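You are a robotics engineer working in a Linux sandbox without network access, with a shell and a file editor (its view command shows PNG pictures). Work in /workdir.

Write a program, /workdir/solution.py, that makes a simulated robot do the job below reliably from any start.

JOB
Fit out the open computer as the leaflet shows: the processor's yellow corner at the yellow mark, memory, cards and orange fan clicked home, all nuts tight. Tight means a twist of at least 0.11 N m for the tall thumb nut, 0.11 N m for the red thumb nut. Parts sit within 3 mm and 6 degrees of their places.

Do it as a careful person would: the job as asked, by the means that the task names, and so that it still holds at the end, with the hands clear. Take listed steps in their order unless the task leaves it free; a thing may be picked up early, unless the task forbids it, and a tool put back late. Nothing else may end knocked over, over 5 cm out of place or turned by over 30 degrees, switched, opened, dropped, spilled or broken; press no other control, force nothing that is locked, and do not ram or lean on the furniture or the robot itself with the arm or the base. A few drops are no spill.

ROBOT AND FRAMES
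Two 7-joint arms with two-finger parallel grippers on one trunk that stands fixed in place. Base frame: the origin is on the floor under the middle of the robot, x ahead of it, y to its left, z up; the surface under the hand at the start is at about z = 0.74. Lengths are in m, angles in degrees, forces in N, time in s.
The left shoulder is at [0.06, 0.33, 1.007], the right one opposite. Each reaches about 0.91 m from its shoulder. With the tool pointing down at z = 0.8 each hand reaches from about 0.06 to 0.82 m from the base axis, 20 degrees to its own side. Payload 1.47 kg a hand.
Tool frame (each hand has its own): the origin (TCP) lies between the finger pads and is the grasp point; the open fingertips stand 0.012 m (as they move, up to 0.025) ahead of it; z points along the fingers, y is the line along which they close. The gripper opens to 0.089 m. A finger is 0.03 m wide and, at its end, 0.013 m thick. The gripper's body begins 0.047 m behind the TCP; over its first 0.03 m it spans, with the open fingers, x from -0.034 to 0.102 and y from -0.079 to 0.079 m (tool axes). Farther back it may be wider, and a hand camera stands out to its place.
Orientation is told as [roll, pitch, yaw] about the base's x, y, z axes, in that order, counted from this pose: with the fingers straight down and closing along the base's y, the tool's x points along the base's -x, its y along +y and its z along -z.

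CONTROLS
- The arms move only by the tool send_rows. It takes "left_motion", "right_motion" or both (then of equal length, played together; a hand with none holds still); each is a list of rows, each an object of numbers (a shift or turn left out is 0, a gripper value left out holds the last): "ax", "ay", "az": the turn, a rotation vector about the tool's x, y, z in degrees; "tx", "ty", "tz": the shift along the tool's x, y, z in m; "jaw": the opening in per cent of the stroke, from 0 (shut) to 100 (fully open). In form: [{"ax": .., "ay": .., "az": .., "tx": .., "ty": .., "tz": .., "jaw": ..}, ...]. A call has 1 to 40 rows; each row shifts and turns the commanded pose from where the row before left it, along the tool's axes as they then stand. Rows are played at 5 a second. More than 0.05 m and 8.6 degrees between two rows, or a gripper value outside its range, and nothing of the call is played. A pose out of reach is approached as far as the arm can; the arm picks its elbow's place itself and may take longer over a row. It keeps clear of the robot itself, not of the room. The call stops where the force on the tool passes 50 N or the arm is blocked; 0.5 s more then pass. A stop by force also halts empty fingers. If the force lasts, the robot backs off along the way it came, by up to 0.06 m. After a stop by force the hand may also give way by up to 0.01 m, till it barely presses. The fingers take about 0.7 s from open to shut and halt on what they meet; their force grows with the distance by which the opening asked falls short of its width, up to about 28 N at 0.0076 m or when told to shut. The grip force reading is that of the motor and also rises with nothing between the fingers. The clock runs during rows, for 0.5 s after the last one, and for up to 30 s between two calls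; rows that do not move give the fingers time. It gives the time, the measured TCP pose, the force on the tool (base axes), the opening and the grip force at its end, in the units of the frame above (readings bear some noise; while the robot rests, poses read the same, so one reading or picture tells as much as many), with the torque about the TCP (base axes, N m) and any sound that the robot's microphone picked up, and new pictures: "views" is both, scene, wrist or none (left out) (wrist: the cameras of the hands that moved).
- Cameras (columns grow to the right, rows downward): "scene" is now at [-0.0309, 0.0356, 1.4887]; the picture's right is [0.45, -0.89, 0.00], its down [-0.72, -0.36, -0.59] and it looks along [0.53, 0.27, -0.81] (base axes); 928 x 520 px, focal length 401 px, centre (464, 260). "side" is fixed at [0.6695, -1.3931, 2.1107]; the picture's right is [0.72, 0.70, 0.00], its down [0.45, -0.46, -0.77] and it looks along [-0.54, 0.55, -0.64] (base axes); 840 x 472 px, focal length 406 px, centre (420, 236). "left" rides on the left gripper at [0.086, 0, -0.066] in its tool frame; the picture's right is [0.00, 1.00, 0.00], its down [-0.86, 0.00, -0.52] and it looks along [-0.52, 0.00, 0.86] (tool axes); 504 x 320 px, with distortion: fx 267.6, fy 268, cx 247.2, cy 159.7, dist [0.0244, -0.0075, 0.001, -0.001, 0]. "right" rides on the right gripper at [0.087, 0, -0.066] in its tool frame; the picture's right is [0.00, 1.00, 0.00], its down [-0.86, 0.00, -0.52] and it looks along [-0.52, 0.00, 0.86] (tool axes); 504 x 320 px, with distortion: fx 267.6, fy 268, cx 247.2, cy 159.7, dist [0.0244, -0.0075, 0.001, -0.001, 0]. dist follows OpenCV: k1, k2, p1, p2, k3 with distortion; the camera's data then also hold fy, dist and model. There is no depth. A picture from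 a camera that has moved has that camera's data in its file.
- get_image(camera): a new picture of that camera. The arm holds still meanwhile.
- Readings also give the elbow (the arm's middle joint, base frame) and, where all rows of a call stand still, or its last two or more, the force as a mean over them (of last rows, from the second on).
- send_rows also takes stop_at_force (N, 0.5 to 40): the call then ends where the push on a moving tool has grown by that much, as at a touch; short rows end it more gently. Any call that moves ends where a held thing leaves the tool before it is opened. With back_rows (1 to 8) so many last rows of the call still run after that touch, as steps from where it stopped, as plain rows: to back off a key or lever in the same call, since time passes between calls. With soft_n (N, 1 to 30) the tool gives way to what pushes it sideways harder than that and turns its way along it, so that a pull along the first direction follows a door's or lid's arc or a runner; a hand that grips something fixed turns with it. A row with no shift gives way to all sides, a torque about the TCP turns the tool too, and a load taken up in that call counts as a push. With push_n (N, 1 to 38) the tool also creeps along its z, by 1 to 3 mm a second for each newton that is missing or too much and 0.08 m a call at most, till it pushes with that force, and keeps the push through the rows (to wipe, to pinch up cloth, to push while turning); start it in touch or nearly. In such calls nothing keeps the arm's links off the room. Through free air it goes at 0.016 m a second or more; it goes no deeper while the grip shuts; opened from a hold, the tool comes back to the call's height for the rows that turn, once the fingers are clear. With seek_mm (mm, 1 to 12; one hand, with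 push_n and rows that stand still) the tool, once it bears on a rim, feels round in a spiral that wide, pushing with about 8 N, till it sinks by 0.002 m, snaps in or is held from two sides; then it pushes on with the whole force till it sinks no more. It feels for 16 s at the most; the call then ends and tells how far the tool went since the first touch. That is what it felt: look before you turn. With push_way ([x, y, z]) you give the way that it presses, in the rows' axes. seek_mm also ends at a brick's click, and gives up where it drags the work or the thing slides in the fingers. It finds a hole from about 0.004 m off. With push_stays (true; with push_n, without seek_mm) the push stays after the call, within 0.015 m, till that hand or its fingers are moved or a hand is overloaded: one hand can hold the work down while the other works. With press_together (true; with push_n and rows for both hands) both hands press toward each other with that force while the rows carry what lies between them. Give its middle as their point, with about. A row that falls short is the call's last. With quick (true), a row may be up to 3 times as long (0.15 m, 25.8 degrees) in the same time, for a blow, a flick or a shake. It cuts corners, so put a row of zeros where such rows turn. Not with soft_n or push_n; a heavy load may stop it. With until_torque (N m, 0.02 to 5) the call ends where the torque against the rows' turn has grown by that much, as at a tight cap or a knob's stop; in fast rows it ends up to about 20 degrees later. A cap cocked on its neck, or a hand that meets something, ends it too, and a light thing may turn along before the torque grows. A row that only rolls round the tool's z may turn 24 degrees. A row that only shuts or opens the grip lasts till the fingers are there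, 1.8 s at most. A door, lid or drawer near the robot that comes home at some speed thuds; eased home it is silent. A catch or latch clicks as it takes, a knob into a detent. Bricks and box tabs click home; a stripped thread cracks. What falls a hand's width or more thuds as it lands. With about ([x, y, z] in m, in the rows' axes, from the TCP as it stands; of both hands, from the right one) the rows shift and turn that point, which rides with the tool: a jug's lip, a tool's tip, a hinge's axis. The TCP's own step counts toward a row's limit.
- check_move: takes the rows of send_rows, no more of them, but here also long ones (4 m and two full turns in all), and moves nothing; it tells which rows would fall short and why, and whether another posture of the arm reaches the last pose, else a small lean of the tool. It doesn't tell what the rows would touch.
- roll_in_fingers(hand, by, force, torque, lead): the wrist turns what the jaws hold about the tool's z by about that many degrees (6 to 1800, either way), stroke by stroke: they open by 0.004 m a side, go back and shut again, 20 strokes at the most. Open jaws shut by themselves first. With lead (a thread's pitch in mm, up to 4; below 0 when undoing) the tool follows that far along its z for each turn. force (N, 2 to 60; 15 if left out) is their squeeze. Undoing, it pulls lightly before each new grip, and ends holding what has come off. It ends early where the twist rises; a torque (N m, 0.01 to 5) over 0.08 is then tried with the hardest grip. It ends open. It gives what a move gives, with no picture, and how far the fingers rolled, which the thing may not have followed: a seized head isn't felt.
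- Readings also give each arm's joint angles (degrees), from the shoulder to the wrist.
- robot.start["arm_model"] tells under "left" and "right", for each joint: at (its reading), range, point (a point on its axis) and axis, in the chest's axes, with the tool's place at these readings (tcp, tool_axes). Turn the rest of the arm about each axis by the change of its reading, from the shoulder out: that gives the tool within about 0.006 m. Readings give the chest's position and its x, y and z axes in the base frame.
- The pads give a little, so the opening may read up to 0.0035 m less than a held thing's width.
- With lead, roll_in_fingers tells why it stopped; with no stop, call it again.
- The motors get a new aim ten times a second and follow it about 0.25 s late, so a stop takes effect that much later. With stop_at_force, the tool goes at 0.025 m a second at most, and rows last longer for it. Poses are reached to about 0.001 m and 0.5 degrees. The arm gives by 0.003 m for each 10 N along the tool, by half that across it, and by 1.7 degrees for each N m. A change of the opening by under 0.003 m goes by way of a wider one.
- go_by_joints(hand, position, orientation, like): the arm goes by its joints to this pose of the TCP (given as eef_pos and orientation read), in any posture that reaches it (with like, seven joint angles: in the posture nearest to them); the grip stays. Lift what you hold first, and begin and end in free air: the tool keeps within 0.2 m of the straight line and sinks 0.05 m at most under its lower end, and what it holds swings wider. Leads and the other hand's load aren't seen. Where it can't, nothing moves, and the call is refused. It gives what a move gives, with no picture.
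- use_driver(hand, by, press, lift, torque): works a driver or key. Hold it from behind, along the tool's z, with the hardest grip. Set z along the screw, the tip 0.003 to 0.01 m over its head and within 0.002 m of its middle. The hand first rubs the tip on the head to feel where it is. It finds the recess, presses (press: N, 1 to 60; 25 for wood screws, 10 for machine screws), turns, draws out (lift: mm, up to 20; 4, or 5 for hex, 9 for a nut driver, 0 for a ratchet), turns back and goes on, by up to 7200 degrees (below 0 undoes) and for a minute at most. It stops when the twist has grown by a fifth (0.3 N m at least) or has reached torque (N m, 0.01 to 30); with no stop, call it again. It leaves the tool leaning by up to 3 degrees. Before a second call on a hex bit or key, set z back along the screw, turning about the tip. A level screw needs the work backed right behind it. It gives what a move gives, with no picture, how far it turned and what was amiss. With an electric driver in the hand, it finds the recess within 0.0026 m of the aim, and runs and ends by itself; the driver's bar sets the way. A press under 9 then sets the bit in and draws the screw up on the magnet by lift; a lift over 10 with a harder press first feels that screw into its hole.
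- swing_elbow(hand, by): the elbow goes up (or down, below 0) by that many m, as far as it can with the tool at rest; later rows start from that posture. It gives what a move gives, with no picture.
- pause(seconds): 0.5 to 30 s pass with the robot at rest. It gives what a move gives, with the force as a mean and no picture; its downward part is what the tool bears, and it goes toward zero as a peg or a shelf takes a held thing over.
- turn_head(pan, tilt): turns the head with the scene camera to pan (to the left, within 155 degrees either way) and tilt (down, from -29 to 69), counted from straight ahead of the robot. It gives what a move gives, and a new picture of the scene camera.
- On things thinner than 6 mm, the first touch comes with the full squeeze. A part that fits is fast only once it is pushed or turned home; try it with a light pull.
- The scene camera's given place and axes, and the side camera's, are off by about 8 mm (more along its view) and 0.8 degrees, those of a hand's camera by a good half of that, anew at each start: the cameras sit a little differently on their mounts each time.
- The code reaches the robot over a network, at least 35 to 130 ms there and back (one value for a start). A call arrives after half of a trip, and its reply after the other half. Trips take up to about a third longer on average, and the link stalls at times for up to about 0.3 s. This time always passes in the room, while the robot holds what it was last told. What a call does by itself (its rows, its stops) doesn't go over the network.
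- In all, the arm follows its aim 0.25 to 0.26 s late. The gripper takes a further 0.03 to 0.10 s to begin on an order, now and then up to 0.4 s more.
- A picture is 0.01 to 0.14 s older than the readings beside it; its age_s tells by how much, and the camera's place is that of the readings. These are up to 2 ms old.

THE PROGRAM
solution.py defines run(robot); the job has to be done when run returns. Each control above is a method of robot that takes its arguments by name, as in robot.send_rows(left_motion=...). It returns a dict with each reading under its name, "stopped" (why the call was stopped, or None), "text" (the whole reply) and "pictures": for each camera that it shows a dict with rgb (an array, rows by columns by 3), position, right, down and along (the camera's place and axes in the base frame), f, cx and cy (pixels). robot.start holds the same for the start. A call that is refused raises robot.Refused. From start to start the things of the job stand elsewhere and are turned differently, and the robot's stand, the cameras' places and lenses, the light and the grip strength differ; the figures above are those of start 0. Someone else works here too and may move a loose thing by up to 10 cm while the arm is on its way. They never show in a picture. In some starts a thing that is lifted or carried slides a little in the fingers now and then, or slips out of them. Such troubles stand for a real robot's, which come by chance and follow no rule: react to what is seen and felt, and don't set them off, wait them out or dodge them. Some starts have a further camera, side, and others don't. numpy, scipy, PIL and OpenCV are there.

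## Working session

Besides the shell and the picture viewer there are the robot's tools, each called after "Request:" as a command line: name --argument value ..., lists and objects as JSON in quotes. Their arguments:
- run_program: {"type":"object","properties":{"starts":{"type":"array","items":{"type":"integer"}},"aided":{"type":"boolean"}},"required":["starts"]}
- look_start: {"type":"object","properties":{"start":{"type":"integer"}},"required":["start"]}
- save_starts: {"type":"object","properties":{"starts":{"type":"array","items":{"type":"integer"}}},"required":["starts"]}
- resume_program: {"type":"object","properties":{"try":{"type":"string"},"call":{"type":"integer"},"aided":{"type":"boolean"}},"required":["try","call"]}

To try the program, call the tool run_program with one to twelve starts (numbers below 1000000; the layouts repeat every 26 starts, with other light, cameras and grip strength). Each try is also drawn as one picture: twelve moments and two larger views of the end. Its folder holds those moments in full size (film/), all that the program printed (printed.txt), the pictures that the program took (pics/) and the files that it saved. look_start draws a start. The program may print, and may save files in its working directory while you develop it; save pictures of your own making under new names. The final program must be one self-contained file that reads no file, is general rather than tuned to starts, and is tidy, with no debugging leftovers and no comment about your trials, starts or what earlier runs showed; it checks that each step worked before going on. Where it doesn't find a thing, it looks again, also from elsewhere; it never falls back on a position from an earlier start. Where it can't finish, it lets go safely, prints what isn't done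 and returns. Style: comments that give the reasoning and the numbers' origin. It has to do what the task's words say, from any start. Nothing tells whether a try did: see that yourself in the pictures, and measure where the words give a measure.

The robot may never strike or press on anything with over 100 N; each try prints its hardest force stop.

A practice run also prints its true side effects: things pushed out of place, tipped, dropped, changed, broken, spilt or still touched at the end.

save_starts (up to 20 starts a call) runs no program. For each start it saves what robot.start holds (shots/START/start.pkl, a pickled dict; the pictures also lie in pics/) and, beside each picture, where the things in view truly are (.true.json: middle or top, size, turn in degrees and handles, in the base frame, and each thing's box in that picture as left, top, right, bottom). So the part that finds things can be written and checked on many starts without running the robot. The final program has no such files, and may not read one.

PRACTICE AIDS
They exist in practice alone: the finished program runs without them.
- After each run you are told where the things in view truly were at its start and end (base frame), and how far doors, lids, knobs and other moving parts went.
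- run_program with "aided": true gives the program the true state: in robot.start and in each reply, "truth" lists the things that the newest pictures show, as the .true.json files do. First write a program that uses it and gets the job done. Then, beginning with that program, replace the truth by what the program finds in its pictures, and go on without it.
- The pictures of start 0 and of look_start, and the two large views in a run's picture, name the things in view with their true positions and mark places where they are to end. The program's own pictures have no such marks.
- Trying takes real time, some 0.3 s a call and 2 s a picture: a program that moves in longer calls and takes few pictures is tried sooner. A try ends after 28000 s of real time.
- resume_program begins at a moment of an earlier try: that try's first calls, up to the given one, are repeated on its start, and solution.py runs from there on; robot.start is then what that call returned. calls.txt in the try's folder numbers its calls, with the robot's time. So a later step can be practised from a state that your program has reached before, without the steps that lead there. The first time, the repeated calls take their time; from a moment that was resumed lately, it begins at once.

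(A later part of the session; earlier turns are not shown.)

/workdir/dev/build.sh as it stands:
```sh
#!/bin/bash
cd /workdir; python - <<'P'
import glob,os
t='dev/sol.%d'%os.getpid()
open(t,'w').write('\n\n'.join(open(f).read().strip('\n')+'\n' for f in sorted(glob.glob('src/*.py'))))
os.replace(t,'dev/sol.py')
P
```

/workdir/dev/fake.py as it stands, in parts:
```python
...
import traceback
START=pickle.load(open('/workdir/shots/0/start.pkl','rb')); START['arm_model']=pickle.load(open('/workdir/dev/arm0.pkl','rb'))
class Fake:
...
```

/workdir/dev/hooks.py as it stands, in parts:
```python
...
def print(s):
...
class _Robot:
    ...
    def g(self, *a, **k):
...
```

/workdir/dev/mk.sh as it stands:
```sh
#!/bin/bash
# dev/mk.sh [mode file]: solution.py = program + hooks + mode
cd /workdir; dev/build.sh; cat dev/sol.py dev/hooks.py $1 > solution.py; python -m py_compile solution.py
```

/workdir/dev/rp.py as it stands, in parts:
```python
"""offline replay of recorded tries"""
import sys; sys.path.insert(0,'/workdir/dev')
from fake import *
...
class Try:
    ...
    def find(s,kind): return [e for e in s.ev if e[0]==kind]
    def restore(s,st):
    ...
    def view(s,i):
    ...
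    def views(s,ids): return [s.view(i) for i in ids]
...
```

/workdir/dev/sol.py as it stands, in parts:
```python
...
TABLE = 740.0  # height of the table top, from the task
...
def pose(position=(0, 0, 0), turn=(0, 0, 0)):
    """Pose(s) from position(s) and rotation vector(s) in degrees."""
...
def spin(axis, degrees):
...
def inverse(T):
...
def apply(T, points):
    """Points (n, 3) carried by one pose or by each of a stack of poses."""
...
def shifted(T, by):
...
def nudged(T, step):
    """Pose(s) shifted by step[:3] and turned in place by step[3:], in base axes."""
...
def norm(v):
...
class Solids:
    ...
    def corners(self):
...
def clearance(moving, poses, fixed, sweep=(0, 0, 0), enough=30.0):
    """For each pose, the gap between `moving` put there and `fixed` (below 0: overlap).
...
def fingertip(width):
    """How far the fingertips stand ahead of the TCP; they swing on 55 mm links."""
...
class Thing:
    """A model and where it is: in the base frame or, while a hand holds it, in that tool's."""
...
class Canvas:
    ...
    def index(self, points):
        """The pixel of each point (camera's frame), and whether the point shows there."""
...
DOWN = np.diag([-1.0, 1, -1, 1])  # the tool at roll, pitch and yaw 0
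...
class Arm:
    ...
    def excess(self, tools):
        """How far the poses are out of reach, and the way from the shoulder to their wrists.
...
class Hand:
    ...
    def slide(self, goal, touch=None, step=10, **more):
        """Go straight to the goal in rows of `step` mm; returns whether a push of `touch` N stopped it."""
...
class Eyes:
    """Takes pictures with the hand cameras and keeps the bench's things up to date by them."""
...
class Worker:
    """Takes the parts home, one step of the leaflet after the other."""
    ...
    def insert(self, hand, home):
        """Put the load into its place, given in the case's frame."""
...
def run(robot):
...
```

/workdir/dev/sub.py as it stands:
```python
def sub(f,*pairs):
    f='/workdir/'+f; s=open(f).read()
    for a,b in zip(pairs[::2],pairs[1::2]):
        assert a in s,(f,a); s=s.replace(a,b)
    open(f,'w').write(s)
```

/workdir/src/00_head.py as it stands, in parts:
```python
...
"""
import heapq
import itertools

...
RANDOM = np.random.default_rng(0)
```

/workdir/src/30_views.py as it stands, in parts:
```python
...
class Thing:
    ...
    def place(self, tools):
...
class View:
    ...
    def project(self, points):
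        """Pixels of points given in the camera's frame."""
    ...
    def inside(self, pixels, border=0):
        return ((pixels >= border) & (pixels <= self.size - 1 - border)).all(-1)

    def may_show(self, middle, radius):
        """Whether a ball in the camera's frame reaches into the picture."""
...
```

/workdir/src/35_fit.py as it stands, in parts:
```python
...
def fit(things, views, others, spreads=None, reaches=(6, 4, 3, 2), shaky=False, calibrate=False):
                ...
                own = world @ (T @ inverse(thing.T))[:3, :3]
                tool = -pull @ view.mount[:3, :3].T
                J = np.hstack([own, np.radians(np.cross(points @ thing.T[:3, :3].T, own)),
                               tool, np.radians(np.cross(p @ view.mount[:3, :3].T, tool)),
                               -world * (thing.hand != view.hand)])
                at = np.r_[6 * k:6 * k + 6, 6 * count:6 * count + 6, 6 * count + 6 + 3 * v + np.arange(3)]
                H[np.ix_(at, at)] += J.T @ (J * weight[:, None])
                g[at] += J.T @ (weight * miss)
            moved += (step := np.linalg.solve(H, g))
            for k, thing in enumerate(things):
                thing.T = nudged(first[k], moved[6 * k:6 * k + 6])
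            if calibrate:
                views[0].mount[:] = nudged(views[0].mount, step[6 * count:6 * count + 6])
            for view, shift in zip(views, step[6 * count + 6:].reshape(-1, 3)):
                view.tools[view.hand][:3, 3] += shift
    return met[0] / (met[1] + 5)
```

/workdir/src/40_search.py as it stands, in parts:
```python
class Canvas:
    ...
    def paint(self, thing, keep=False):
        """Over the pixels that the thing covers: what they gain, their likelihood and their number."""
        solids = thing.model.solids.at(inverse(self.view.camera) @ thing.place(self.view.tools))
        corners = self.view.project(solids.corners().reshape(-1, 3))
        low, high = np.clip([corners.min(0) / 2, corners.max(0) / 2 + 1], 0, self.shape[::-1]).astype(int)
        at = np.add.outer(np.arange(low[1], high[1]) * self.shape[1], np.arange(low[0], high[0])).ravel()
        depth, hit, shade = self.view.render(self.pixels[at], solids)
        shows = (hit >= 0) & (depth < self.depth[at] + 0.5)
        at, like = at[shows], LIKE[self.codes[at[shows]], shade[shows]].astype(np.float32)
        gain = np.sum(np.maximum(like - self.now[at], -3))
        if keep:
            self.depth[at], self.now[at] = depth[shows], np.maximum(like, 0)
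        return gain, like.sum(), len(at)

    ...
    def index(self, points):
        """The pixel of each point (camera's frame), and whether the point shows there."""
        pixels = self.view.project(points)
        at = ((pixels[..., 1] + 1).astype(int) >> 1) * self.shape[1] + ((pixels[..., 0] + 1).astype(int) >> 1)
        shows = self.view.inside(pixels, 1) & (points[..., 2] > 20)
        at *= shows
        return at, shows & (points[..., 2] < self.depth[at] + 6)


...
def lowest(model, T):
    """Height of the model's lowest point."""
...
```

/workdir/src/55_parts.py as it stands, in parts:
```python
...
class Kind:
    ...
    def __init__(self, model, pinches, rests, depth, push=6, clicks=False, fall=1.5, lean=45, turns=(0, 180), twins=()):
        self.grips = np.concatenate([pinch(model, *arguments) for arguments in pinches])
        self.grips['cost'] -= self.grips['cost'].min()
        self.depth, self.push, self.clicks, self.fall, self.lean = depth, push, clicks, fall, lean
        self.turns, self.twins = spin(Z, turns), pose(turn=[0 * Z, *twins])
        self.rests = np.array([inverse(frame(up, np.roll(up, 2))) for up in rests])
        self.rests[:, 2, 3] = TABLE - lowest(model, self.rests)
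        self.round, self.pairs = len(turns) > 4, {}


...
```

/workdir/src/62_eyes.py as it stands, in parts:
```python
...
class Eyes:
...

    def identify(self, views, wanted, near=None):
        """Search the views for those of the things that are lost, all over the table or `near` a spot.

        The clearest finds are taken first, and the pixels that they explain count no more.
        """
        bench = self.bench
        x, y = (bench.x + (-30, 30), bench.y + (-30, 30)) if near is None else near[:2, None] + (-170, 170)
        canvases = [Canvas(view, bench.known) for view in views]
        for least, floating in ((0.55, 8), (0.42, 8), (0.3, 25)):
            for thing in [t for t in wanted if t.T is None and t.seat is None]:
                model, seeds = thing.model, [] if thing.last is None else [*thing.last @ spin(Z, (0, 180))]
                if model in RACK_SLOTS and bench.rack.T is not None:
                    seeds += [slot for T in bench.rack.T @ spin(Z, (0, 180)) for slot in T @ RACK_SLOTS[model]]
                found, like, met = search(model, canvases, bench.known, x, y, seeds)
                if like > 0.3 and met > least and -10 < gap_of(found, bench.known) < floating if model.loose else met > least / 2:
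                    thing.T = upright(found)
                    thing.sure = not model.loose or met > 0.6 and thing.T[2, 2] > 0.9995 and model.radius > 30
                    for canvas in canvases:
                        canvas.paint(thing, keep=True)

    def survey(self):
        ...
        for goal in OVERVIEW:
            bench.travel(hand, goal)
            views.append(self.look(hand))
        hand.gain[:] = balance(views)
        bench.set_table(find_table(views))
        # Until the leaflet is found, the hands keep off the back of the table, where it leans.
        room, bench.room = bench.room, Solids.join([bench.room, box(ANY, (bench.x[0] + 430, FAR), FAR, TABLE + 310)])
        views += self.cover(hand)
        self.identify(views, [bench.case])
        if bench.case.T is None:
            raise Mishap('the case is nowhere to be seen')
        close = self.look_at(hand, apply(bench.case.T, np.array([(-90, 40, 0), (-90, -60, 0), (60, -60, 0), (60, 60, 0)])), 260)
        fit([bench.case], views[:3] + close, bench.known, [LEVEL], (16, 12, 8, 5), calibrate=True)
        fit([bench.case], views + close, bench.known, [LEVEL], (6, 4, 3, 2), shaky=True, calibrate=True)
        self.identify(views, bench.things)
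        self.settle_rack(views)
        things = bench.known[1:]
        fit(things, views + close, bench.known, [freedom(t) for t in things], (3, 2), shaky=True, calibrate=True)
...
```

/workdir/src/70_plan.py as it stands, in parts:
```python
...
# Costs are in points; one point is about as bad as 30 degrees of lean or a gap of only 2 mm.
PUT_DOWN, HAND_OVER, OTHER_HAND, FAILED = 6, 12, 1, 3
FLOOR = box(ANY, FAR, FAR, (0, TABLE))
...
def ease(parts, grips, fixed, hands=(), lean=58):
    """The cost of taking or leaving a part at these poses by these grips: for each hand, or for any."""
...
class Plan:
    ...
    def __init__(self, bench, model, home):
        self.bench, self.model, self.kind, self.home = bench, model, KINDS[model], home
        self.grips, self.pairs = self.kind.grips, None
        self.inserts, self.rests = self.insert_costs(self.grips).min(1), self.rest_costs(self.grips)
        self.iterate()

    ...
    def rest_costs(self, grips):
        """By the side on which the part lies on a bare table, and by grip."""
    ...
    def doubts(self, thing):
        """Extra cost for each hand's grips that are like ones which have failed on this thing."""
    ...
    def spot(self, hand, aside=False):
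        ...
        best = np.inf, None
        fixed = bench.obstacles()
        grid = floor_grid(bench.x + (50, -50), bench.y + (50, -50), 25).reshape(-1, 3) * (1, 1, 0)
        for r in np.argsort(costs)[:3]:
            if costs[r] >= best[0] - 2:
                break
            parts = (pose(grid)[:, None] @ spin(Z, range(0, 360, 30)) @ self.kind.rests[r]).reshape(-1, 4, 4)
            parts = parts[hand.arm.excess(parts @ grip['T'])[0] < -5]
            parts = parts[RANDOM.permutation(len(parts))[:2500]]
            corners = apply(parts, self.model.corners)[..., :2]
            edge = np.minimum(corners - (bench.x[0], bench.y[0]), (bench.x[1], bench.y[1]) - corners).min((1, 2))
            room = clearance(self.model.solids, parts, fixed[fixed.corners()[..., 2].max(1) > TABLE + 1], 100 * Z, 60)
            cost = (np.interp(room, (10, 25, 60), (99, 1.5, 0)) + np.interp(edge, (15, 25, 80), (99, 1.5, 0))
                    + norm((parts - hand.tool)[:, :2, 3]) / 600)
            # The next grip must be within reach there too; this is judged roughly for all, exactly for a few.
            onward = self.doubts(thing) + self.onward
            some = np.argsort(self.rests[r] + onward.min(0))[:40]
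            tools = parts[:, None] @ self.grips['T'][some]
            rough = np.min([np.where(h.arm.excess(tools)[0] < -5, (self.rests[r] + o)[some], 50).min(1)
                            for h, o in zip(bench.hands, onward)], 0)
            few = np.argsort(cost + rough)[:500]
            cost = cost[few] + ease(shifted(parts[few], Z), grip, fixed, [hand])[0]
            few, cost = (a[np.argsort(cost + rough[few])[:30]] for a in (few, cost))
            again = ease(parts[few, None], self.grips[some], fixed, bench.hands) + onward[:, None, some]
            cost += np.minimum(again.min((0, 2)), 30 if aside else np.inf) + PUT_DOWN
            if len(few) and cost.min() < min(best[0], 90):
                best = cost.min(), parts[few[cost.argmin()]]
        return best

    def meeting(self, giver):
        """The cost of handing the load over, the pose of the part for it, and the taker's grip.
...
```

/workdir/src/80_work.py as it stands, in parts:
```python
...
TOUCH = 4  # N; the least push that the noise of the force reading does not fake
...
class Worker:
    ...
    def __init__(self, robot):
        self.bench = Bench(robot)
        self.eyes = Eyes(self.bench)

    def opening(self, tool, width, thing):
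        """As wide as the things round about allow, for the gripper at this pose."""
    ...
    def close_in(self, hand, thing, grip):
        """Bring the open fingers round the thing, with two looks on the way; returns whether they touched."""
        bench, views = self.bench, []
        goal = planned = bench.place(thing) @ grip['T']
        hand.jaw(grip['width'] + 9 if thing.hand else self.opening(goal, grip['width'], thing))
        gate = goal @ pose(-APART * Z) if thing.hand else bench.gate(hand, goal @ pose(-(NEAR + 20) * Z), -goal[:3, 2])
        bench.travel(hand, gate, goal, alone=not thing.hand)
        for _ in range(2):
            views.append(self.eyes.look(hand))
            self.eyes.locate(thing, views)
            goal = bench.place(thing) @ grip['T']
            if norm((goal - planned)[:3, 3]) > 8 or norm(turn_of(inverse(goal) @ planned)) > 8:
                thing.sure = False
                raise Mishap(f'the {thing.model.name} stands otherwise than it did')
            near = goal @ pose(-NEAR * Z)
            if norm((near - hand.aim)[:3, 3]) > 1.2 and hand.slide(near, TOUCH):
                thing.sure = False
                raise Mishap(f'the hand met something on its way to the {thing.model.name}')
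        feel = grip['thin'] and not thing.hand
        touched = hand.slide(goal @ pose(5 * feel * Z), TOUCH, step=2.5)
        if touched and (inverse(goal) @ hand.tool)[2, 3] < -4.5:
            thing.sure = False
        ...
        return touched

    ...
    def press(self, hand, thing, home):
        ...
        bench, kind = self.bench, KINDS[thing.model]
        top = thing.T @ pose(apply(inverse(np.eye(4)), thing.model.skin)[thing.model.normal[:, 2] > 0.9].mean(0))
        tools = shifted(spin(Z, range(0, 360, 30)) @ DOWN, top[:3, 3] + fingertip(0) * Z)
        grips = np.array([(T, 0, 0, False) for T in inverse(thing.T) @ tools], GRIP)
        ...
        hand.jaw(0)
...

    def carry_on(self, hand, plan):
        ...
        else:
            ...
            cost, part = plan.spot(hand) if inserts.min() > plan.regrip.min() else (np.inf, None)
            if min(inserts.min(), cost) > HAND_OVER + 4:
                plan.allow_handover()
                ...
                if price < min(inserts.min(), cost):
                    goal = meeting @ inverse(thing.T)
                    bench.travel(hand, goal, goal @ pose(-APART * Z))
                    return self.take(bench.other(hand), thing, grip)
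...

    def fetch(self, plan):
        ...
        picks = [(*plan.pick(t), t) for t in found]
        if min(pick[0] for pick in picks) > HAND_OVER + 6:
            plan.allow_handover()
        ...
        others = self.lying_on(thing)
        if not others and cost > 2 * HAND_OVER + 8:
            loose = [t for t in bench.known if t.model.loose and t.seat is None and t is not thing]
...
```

View /workdir/tmp/a.png

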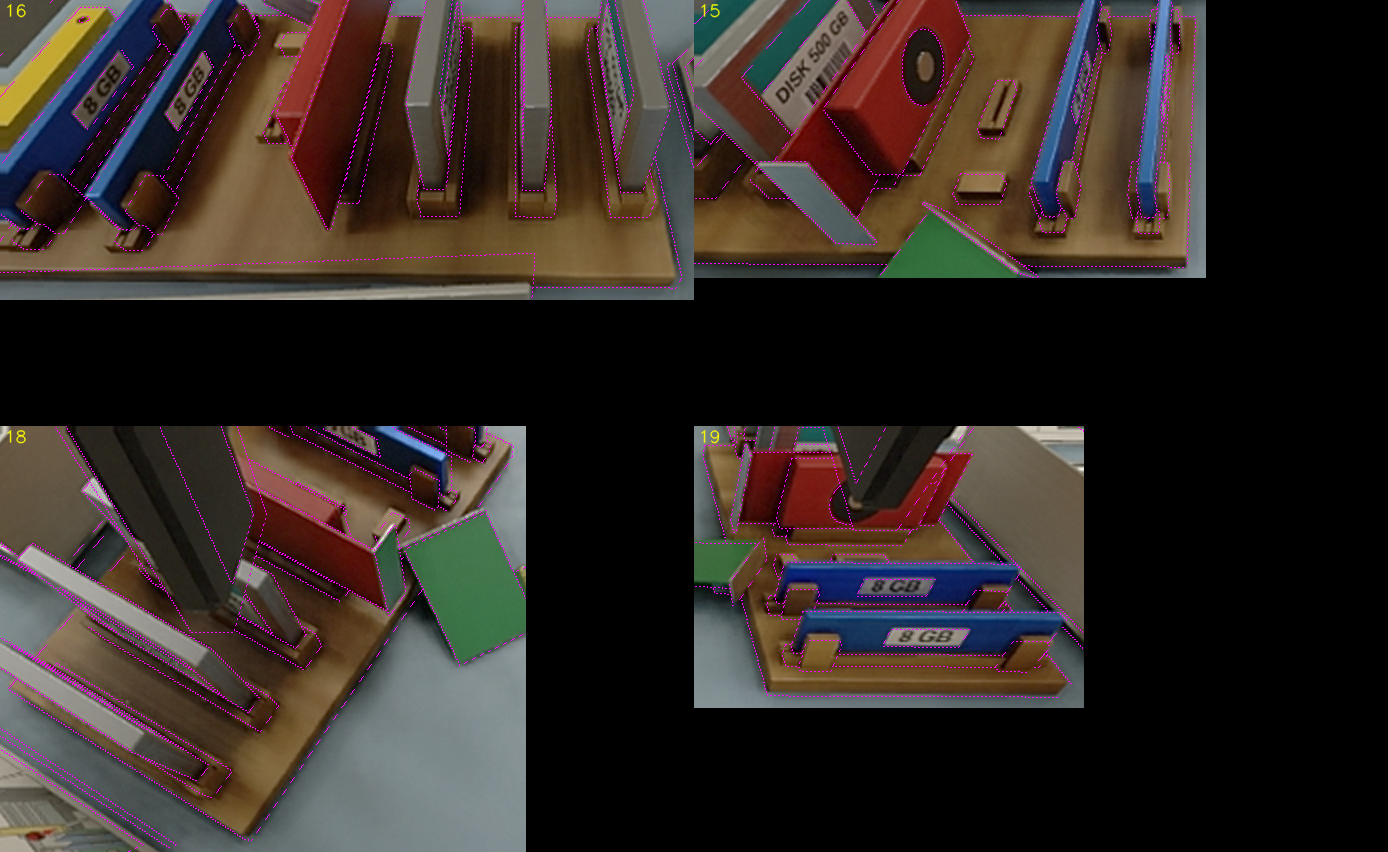

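```bash
cd /workdir && python - <<'P'
import sys; sys.path.insert(0,'dev')
from sub import sub
sub('src/62_eyes.py',"if model.loose else met > least / 2:","if model.loose else met > 0.15:")
P
cat > tmp/d.py <<'P'
import sys; sys.path.insert(0,'/workdir/dev')
from rp import *
import cProfile,pstats
t=Try('018_start0'); e=t.find('identify')[1]; t.restore(e[4]); V=t.views(e[2])
cProfile.run('t.eyes.identify(V,t.b.things)','/tmp/p'); pstats.Stats('/tmp/p').sort_stats('cumtime').print_stats(22)
print([x.model.name for x in t.b.things if x.T is None])
P
python tmp/d.py | grep -v '^$' | cut -c1-130 | sed 's/\/workdir\/dev\///'
```

```text
Mon Dec 21 10:25:24 2026    /tmp/p
         13386060 function calls (13378122 primitive calls) in 64.872 seconds
   Ordered by: cumulative time
   List reduced from 250 to 22 due to restriction <22>
   ncalls  tottime  percall  cumtime  percall filename:lineno(function)
        1    0.000    0.000   64.871   64.871 {built-in method builtins.exec}
        1    0.000    0.000   64.871   64.871 <string>:1(<module>)
        1    0.003    0.003   64.871   64.871 sol.py:1358(identify)
       21    0.057    0.003   63.532    3.025 sol.py:818(search)
       21    0.001    0.000   34.436    1.640 sol.py:841(polish)
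       42    0.000    0.000   23.603    0.562 sol.py:848(fitted)
      504    2.985    0.006   20.491    0.041 sol.py:767(rough_worth)
      125    0.004    0.000   20.168    0.161 sol.py:893(refit)
      233    0.989    0.004   19.354    0.083 sol.py:616(fit)
    16408    2.613    0.000   15.807    0.001 sol.py:536(render)
    22556    6.432    0.000   14.893    0.001 sol.py:128(cast)
      595    0.079    0.000   13.682    0.023 sol.py:793(worth)
    12740    1.013    0.000   13.509    0.001 sol.py:678(paint)
    10500    2.604    0.000   13.133    0.001 sol.py:697(index)
     3648    1.135    0.000   12.175    0.003 sol.py:566(outline)
   163971    0.094    0.000   10.345    0.000 {built-in method builtins.sorted}
       42    0.000    0.000   10.252    0.244 sol.py:845(best)
      470    0.001    0.000   10.250    0.022 sol.py:846(<lambda>)
   289927    9.019    0.000    9.019    0.000 {method 'reduce' of 'numpy.ufunc' objects}
    50238    5.712    0.000    5.712    0.000 sol.py:516(project)
    26728    1.615    0.000    5.422    0.000 sol.py:520(inside)
     1680    3.777    0.002    5.140    0.003 sol.py:692(gains)
[]
```

```bash
cd /workdir && python - <<'P'
import sys; sys.path.insert(0,'dev')
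from sub import sub
sub('src/40_search.py','''        solids = thing.model.solids.at(inverse(self.view.camera) @ thing.place(self.view.tools))
''','''        T = inverse(self.view.camera) @ thing.place(self.view.tools)
        if thing.model.loose and not self.view.may_show(T[:3, 3], thing.model.radius):
            return 0, 0, 0
        solids = thing.model.solids.at(T)
''','''        pixels = self.view.project(points)
        at = ((pixels[..., 1] + 1).astype(int) >> 1) * self.shape[1] + ((pixels[..., 0] + 1).astype(int) >> 1)
        shows = self.view.inside(pixels, 1) & (points[..., 2] > 20)
        at *= shows
''','''        scale = 0.5 / np.maximum(points[..., 2], 1)
        column, row = ((points[..., i] * scale * float(self.view.focal[i]) + float(self.view.centre[i] + 1) / 2).astype(np.int32)
                       for i in (0, 1))
        shows = (column > 0) & (column < self.shape[1]) & (row > 0) & (row < self.shape[0]) & (points[..., 2] > 20)
        at = (row * self.shape[1] + column) * shows
''')
sub('src/30_views.py',"        return ((pixels >= border) & (pixels <= self.size - 1 - border)).all(-1)",
"""        room = np.minimum(pixels, self.size - 1 - pixels) - border
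        return np.minimum(room[..., 0], room[..., 1]) >= 0""")
sub('src/62_eyes.py',"""        self.identify(views, [bench.case])
        if bench""","""        self.identify(views[:3] + views[3::4], [bench.case])
        if bench""")
# support by the table as a constraint of the fit
sub('src/35_fit.py','''            moved += (step''','''            for k, thing in enumerate(things):  # what is nearly on the table rests on it, if only by a corner
                if thing.hand is None and thing.model.loose and (height := lowest(thing.model, thing.T) - TABLE) < 1.5:
                    J = (lowest(thing.model, nudged(thing.T, np.eye(6) / 2)) - lowest(thing.model, nudged(thing.T, -np.eye(6) / 2)))
                    H[6 * k:6 * k + 6, 6 * k:6 * k + 6] += 20 * np.outer(J, J)
                    g[6 * k:6 * k + 6] -= 20 * height * J
            moved += (step''')
P
python tmp/d.py | grep -v '^$' | cut -c1-130 | sed 's/\/workdir\/dev\///' | sed -n '2p;6,16p;$p'
```

```text
         12958088 function calls (12950156 primitive calls) in 54.676 seconds
        1    0.000    0.000   54.676   54.676 {built-in method builtins.exec}
        1    0.000    0.000   54.676   54.676 <string>:1(<module>)
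        1    0.002    0.002   54.676   54.676 sol.py:1368(identify)
       21    0.055    0.003   53.376    2.542 sol.py:828(search)
       21    0.001    0.000   33.760    1.608 sol.py:851(polish)
       42    0.000    0.000   23.668    0.564 sol.py:858(fitted)
      125    0.004    0.000   20.420    0.163 sol.py:903(refit)
      233    1.014    0.004   19.627    0.084 sol.py:617(fit)
    11790    2.408    0.000   15.207    0.001 sol.py:537(render)
    17938    6.335    0.000   14.734    0.001 sol.py:128(cast)
      593    0.074    0.000   12.801    0.022 sol.py:803(worth)
[]
```

```bash
cd /workdir && python - <<'P'
import sys,re; sys.path.insert(0,'dev')
from sub import sub
s=open('src/70_plan.py').read()
a=s.index("            parts = parts[RANDOM.permutation"); b=s.index("        return best\n\n    def meeting")
s=s[:a]+'''            corners = apply(parts, self.model.corners)[..., :2]
            edge = np.minimum(corners - (bench.x[0], bench.y[0]), (bench.x[1], bench.y[1]) - corners).min((1, 2))
            room = clearance(self.model.solids, parts, fixed[fixed.corners()[..., 2].max(1) > TABLE + 1], 100 * Z, 50)
            cost = (PUT_DOWN + np.interp(room, (7, 15, 50), (99, 1.5, 0)) + np.interp(edge, (10, 20, 70), (99, 1.5, 0))
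                    + norm((parts - hand.tool)[:, :2, 3]) / 600)
            # What it costs to go on from there is bounded by reach alone, and the most promising are worked out.
            onward = (self.doubts(thing) + self.onward) * (not aside)
            some = np.argsort(self.rests[r] + onward.min(0))[:40]
            tools = parts[:, None] @ self.grips['T'][some]
            bound = cost + np.min([np.where(h.arm.excess(tools)[0] < -5, (self.rests[r] + o)[some], 50).min(1)
                                   for h, o in zip(bench.hands, onward)], 0) + self.rest_costs(grip)[r, 0]
            for few in np.array_split(np.argsort(bound)[:1500], 25):
                if not len(few) or bound[few[0]] > min(best[0] - 1, 90):
                    break
                total = cost[few] + ease(shifted(parts[few], Z), grip, fixed, [hand])[0]
                few, total = few[total < best[0]], total[total < best[0]]
                total += (ease(parts[few, None], self.grips[some], fixed, bench.hands) + onward[:, None, some]).min((0, 2))
                if len(few) and total.min() < min(best[0], 90):
                    best = total.min(), parts[few[total.argmin()]]
'''+s[b:]
open('src/70_plan.py','w').write(s)
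sub('src/70_plan.py',"PUT_DOWN, HAND_OVER, OTHER_HAND, FAILED = 6, 12, 1, 3","PUT_DOWN, OTHER_HAND, FAILED = 6, 1, 3",
"        self.grips, self.pairs = self.kind.grips, None\n","        self.grips, self.pairs = self.kind.grips, None\n        self.hand_over = 6 + 400 / model.radius  # the smaller the part, the less room there is for two grippers\n",
"HAND_OVER","self.hand_over")
sub('src/80_work.py',"> HAND_OVER + 4:","> plan.hand_over + 4:","> HAND_OVER + 6:","> plan.hand_over + 4:","cost > 2 * HAND_OVER + 8","cost > plan.hand_over + 20",
"                    goal = meeting @ inverse(thing.T)\n","                    plan.hand_over += 8  # so that it is not passed to and fro\n                    goal = meeting @ inverse(thing.T)\n",
"""        feel = grip['thin'] and not thing.hand
        touched = hand.slide(goal @ pose(5 * feel * Z), TOUCH, step=2.5)""",
"""        # A thin part that lies flat has something right under it, which the fingertips can feel for.
        deeper = (5 if np.abs(thing.T[2, :3]).max() > 0.998 else 1.5) * (grip['thin'] and not thing.hand)
        touched = hand.slide(goal @ pose(deeper * Z), TOUCH, step=2.5)""",
"""        top = thing.T @ pose(apply(inverse(np.eye(4)), thing.model.skin)[thing.model.normal[:, 2] > 0.9].mean(0))
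        tools = shifted(spin(Z, range(0, 360, 30)) @ DOWN, top[:3, 3] + fingertip(0) * Z)""",
"""        top = apply(thing.T, thing.model.skin[thing.model.normal[:, 2] > 0.9]).mean(0)
        tools = shifted(spin(Z, range(0, 360, 30)) @ DOWN, top + fingertip(0) * Z)""",
"        self.eyes = Eyes(self.bench)\n","        self.eyes = Eyes(self.bench)\n        self.in_the_way = None  # a part that is only being moved aside\n")
sub('src/00_head.py',"import heapq\n","")
sub('src/55_parts.py',"self.round, self.pairs = len(turns) > 4, {}","self.round = len(turns) > 4")
P
(timeout 550 python dev/fake.py 0 2 4 7 > tmp/f1.txt 2>&1 &  timeout 550 python dev/fake.py 10 12 17 21 > tmp/f2.txt 2>&1; wait); cat tmp/f1.txt tmp/f2.txt | cut -c1-500
```

```text
0 cpu 40 t 1645 go 80  proc:L18v60 proc:Li heat:Li tall:Li tall:Li oran:Li memo:Li memo:Li[there is no way to grip the network card] FAIL(network card)  grap:Li case:Li case:Li disk:Li disk:Li disk:Li clam:Li red:R21>L79i red:L15v red:R30>L75i powe:Li
2 cpu 40 t 1655 go 87  proc:R6v proc:Li heat:Li tall:L15v15 tall:Li tall:R60v60 tall:Li oran:Li memo:Li memo:Li netw:Li grap:Li case:Li case:Li disk:Li disk:L15i15[there is no way to grip the disk drive] FAIL(disk drive)  clam:Li red:R26>L78i[there is no way to grip the red thumb nu] FAIL(red thumb nut)  powe:Li
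4 cpu 34 t 1672 go 63  proc:R12v30 proc:Li heat:Li tall:Li tall:Li oran:Li memo:Li memo:Li netw:Li grap:L>R46i15 case:Li case:Li disk:Li disk:Li disk:Li clam:Li red:L30v30 red:Li red:R30>L77i powe:Li
7 cpu 32 t 1537 go 82  proc:R45v45 proc:Li heat:Li tall:Li[there is no way to grip the tall thumb n] FAIL(tall thumb nut)  oran:Li memo:L15i15 memo:Li netw:Li grap:Li case:Li case:Li disk:Li disk:Li disk:Li clam:Li red:R26>L78i[there is no way to grip the red thumb nu] FAIL(red thumb nut)  powe:Li
10 cpu 37 t 1711 go 72  proc:R13v proc:Lv proc:Li heat:L15i15 tall:Li tall:Li oran:Li memo:Li memo:Li netw:L6>R45i30 grap:L14[there is no free way for the arm] grap:L14 grap:L14 grap:L14 grap:L19>R49i15 case:Li case:Li disk:Li disk:Li disk:Li clam:Li red:Li red:R21>L75i powe:Li
12 cpu 14 t 1593 go 60  proc:Rv proc:Li heat:L30i30 tall:Li tall:Li oran:Li memo:L15i15 memo:Li netw:Li grap:Li case:Li case:Li disk:Li disk:Li disk:Li clam:Li red:Li red:R30v30 red:Li powe:Li
17 cpu 57 t 1800 go 93  proc:R15v proc:Lv proc:Li heat:Li tall:L15v15 tall:Li tall:L15v15 tall:Li oran:Li memo:Li memo:Li netw:L6>R46i45 grap:L15>R45i30 case:Li case:Li disk:Li disk:Li disk:L45i45 clam:Li red:R51>L76i[there is no way to grip the red thumb nu] FAIL(red thumb nut)  powe:Li
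21 cpu 45 t 1655 go 96  proc:L26v15 proc:R>L90i heat:Li tall:Li tall:R15v15 tall:Li oran:Li memo:Li memo:Li[there is no way to grip the network card] FAIL(network card)  grap:Li case:Li case:Li disk:Li disk:Li disk:Li clam:Li red:R15v15 red:Li[there is no way to grip the red thumb nu] FAIL(red thumb nut)  powe:Li
```

```bash
cd /workdir && cat > dev/mode_full.py <<'P'
_fp = Worker.fit_part
def _fit_part(self, model, home):
    try: return _fp(self, model, home)
    except Mishap as m:
        print('FAIL ' + str(m))
        for h in self.bench.hands:
            if h.load: raise
        t = Thing(model); t.skipped = True; return t
Worker.fit_part = _fit_part
_ti = Worker.tighten
def _tighten(self, nut, *a):
    if nut.T is not None:
        try: _ti(self, nut, *a)
        except Mishap as m: print('FAIL ' + str(m))
Worker.tighten = _tighten
P
dev/mk.sh dev/mode_full.py
```

```text
(no output)
```

Request:
run_program --starts '[295,297,299]' --aided true

```text
start 295: the program ran to its end; ended at 2443 s after 1128 calls; force stops 0; side effects: pc drive2 is still touched; picture: runs/019_start295/film.png
truly, at the start (base frame, m): open computer case middle [0.514, 0.287, 0.787], turned -84.0 degrees; processor middle [0.655, -0.022, 0.742], turned -168.0 degrees; heat sink middle [0.592, 0.045, 0.757], turned -3.0 degrees; disk drive middle [0.62, 0.585, 0.787], turned -93.0 degrees; disk drive middle [0.662, 0.583, 0.787], turned -93.0 degrees; disk drive middle [0.704, 0.581, 0.787], turned -93.0 degrees; clamp bar middle [0.389, 0.628, 0.745], turned -101.0 degrees; case fan middle [0.457, 0.076, 0.77], turned -98.0 degrees; case fan middle [0.412, 0.022, 0.77], turned -87.0 degrees; power supply middle [0.446, -0.075, 0.781], turned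 146.0 degrees; tall thumb nut middle [0.714, 0.067, 0.763], turned -153.0 degrees; tall thumb nut middle [0.807, 0.046, 0.773], turned -159.0 degrees; orange fan middle [0.602, -0.045, 0.749], turned -61.0 degrees; memory stick middle [0.453, 0.594, 0.768], turned -3.0 degrees; memory stick middle [0.495, 0.592, 0.768], turned -3.0 degrees; graphics card middle [0.572, 0.595, 0.784], turned -93.0 degrees
truly, at the end (base frame, m): open computer case middle [0.512, 0.287, 0.787], turned -84.0 degrees; heat sink middle [0.511, 0.369, 0.777], turned -83.0 degrees; disk drive middle [0.592, 0.202, 0.782], turned 97.0 degrees; disk drive middle [0.568, 0.199, 0.782], turned -84.0 degrees; disk drive middle [0.567, 0.201, 0.9], turned -83.0 degrees; clamp bar middle [0.389, 0.628, 0.745], turned -101.0 degrees; case fan middle [0.434, 0.156, 0.777], turned -83.0 degrees; case fan middle [0.51, 0.165, 0.777], turned -83.0 degrees; power supply middle [0.446, -0.075, 0.781], turned 146.0 degrees; tall thumb nut middle [0.516, 0.319, 0.79], turned 119.0 degrees; orange fan middle [0.511, 0.369, 0.8], turned 96.0 degrees; memory stick middle [0.522, 0.266, 0.771], turned -83.0 degrees; memory stick middle [0.519, 0.29, 0.771], turned 97.0 degrees; graphics card middle [0.428, 0.366, 0.786], turned -83.0 degrees; network card middle [0.38, 0.398, 0.786], turned -83.0 degrees; red thumb nut middle [0.807, 0.088, 0.76], turned -104.0 degrees
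t 2443 cpu 261 views 346 proc:L0 i2 proc:L32 v15 proc:L0 361 processor: the fingers did not shut on the processor as they should proc:L12 v24 proc:L0 i0 press press proc:L19 546 processor: the hand caught on something as it rose v15 proc:L0 i2 press press proc:L26 691 processor: the fingers did not shut on the processor as they should press 731 FAIL the processor could not be put in heat:L0 750 heat sink: the heat sink slipped out of the fingers heat:L0 i0 tall:L0 i1 s tall:L30 v30 tall:L0 i2 s s s oran:L0 i1 1401 orange fan: the orange fan did not go in i1 memo:L0 1441 memory stick: the fingers did not shut on the memory stick as they should memo:L0 1469 memory stick: the fingers did not shut on the memory stick as they should memo:L0 1498 memory stick: the fingers did not shut on the memory stick as they should memo:L0 1524 memory stick: the fingers did not shut on the memory stick as they should memo:L0 1549

start 297: the program ran to its end; ended at 1787 s after 631 calls; force stops 0; side effects: pc cooler is still touched; picture: runs/019_start297/film.png
truly, at the start (base frame, m): open computer case middle [0.474, 0.33, 0.787], turned -92.0 degrees; processor middle [0.735, -0.045, 0.742], turned -155.0 degrees; heat sink middle [0.531, 0.113, 0.757], turned 2.0 degrees; disk drive middle [0.569, 0.607, 0.787], turned -91.0 degrees; disk drive middle [0.611, 0.607, 0.787], turned -91.0 degrees; disk drive middle [0.653, 0.606, 0.787], turned -91.0 degrees; clamp bar middle [0.43, 0.773, 0.745], turned 107.0 degrees; case fan middle [0.366, 0.117, 0.77], turned -87.0 degrees; case fan middle [0.391, 0.035, 0.77], turned -71.0 degrees; power supply middle [0.49, -0.018, 0.781], turned 89.0 degrees; tall thumb nut middle [0.772, 0.115, 0.763],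 turned 23.0 degrees; tall thumb nut middle [0.728, 0.178, 0.763], turned -135.0 degrees; orange fan middle [0.571, 0.008, 0.749], turned -92.0 degrees; memory stick middle [0.401, 0.61, 0.768], turned -1.0 degrees; memory stick middle [0.443, 0.609, 0.768], turned -1.0 degrees; graphics card middle [0.52, 0.616, 0.784], turned -91.0 degrees
truly, at the end (base frame, m): open computer case middle [0.474, 0.33, 0.787], turned -92.0 degrees; processor middle [0.485, 0.41, 0.757], turned -92.0 degrees; heat sink middle [0.445, 0.391, 0.775], turned 137.0 degrees; disk drive middle [0.569, 0.607, 0.787], turned -91.0 degrees; disk drive middle [0.611, 0.607, 0.787], turned -91.0 degrees; disk drive middle [0.653, 0.606, 0.787], turned -91.0 degrees; clamp bar middle [0.43, 0.773, 0.745], turned 107.0 degrees; case fan middle [0.366, 0.117, 0.77], turned -87.0 degrees; case fan middle [0.391, 0.035, 0.77], turned -71.0 degrees; power supply middle [0.49, -0.018, 0.781], turned 89.0 degrees; tall thumb nut middle [0.79, 0.16, 0.748], turned 139.0 degrees; tall thumb nut middle [0.483, 0.36, 0.786], turned -81.0 degrees; orange fan middle [0.487, 0.407, 0.875], turned -4.0 degrees; memory stick middle [0.401, 0.61, 0.768], turned -1.0 degrees; memory stick middle [0.443, 0.609, 0.768], turned -1.0 degrees; graphics card middle [0.52, 0.616, 0.784], turned -91.0 degrees
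t 1787 cpu 184 views 206 proc:L30 v33 proc:L0 270 processor: the fingers did not shut on the processor as they should proc:L0 i2 heat:L0 i0 tall:L0 i1 s tall:L15 588 tall thumb nut: the tall thumb nut slipped out of the fingers 621 tall thumb nut: there is no way to grip the tall thumb nut 632 tall thumb nut: there is no way to grip the tall thumb nut tall:L34 654 tall thumb nut: the fingers did not shut on the tall thumb nut as they should 674 tall thumb nut: there is no way to grip the tall thumb nut 684 tall thumb nut: there is no way to grip the tall thumb nut 693 tall thumb nut: there is no way to grip the tall thumb nut 701 tall thumb nut: there is no way to grip the tall thumb nut 710 tall thumb nut: there is no way to grip the tall thumb nut 718 tall thumb nut: there is no way to grip the tall thumb nut 726 tall thumb nut: there is no way to grip the tall thumb nut 735 tall thumb nut: there is no way to

start 299: the program ran to its end; ended at 3199 s after 1604 calls; force stops 0; side effects: none; picture: runs/019_start299/film.png
truly, at the start (base frame, m): open computer case middle [0.428, 0.24, 0.787], turned -90.0 degrees; processor middle [0.677, -0.123, 0.742], turned -134.0 degrees; heat sink middle [0.505, 0.029, 0.757], turned -1.0 degrees; disk drive middle [0.517, 0.522, 0.787], turned -84.0 degrees; disk drive middle [0.559, 0.526, 0.787], turned -84.0 degrees; disk drive middle [0.601, 0.53, 0.787], turned -84.0 degrees; clamp bar middle [0.288, 0.549, 0.745], turned -92.0 degrees; case fan middle [0.394, 0.004, 0.77], turned -95.0 degrees; case fan middle [0.377, -0.074, 0.77], turned 163.0 degrees; power supply middle [0.497, -0.158, 0.781], turned -3.0 degrees; tall thumb nut middle [0.637, 0.083, 0.773], turned -33.0 degrees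; tall thumb nut middle [0.615, -0.014, 0.773], turned -90.0 degrees; orange fan middle [0.488, -0.063, 0.749], turned -15.0 degrees; memory stick middle [0.35, 0.504, 0.768], turned 6.0 degrees; memory stick middle [0.392, 0.508, 0.768], turned 6.0 degrees; graphics card middle [0.468, 0.524, 0.784], turned -84.0 degrees
truly, at the end (base frame, m): open computer case middle [0.428, 0.24, 0.787], turned -90.0 degrees; processor middle [0.677, -0.123, 0.742], turned -134.0 degrees; heat sink middle [0.437, 0.321, 0.772], turned -90.0 degrees; disk drive middle [0.497, 0.146, 0.782], turned 90.0 degrees; disk drive middle [0.474, 0.145, 0.782], turned -91.0 degrees; disk drive middle [0.598, 0.53, 0.787], turned -84.0 degrees; clamp bar middle [0.497, 0.173, 0.822], turned 0.0 degrees; case fan middle [0.411, 0.119, 0.777], turned -90.0 degrees; case fan middle [0.335, 0.119, 0.777], turned 89.0 degrees; power supply middle [0.435, -0.067, 0.781], turned -150.0 degrees; tall thumb nut middle [0.437, 0.371, 0.79], turned -135.0 degrees; tall thumb nut middle [0.436, 0.271, 0.79], turned 175.0 degrees; orange fan middle [0.437, 0.321, 0.796], turned 180.0 degrees; memory stick middle [0.436, 0.218, 0.771], turned 90.0 degrees; memory stick middle [0.436, 0.242, 0.771], turned -91.0 degrees; graphics card middle [0.354, 0.329, 0.786], turned -91.0 degrees
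t 3199 cpu 466 views 565 186 processor: the processor is nowhere to be seen 328 processor: there is no way to grip the processor 341 processor: there is no way to grip the processor 354 processor: there is no way to grip the processor 367 processor: there is no way to grip the processor 379 processor: there is no way to grip the processor 392 processor: there is no way to grip the processor 404 processor: there is no way to grip the processor 417 processor: there is no way to grip the processor 430 processor: there is no way to grip the processor 442 processor: there is no way to grip the processor 455 processor: there is no way to grip the processor 467 processor: there is no way to grip the processor 480 processor: there is no way to grip the processor 493 processor: there is no way to grip the processor 493 FAIL the processor could not be put in heat:L0 i1 press press heat:L1 i1 press press heat:L0 i0 press p
```

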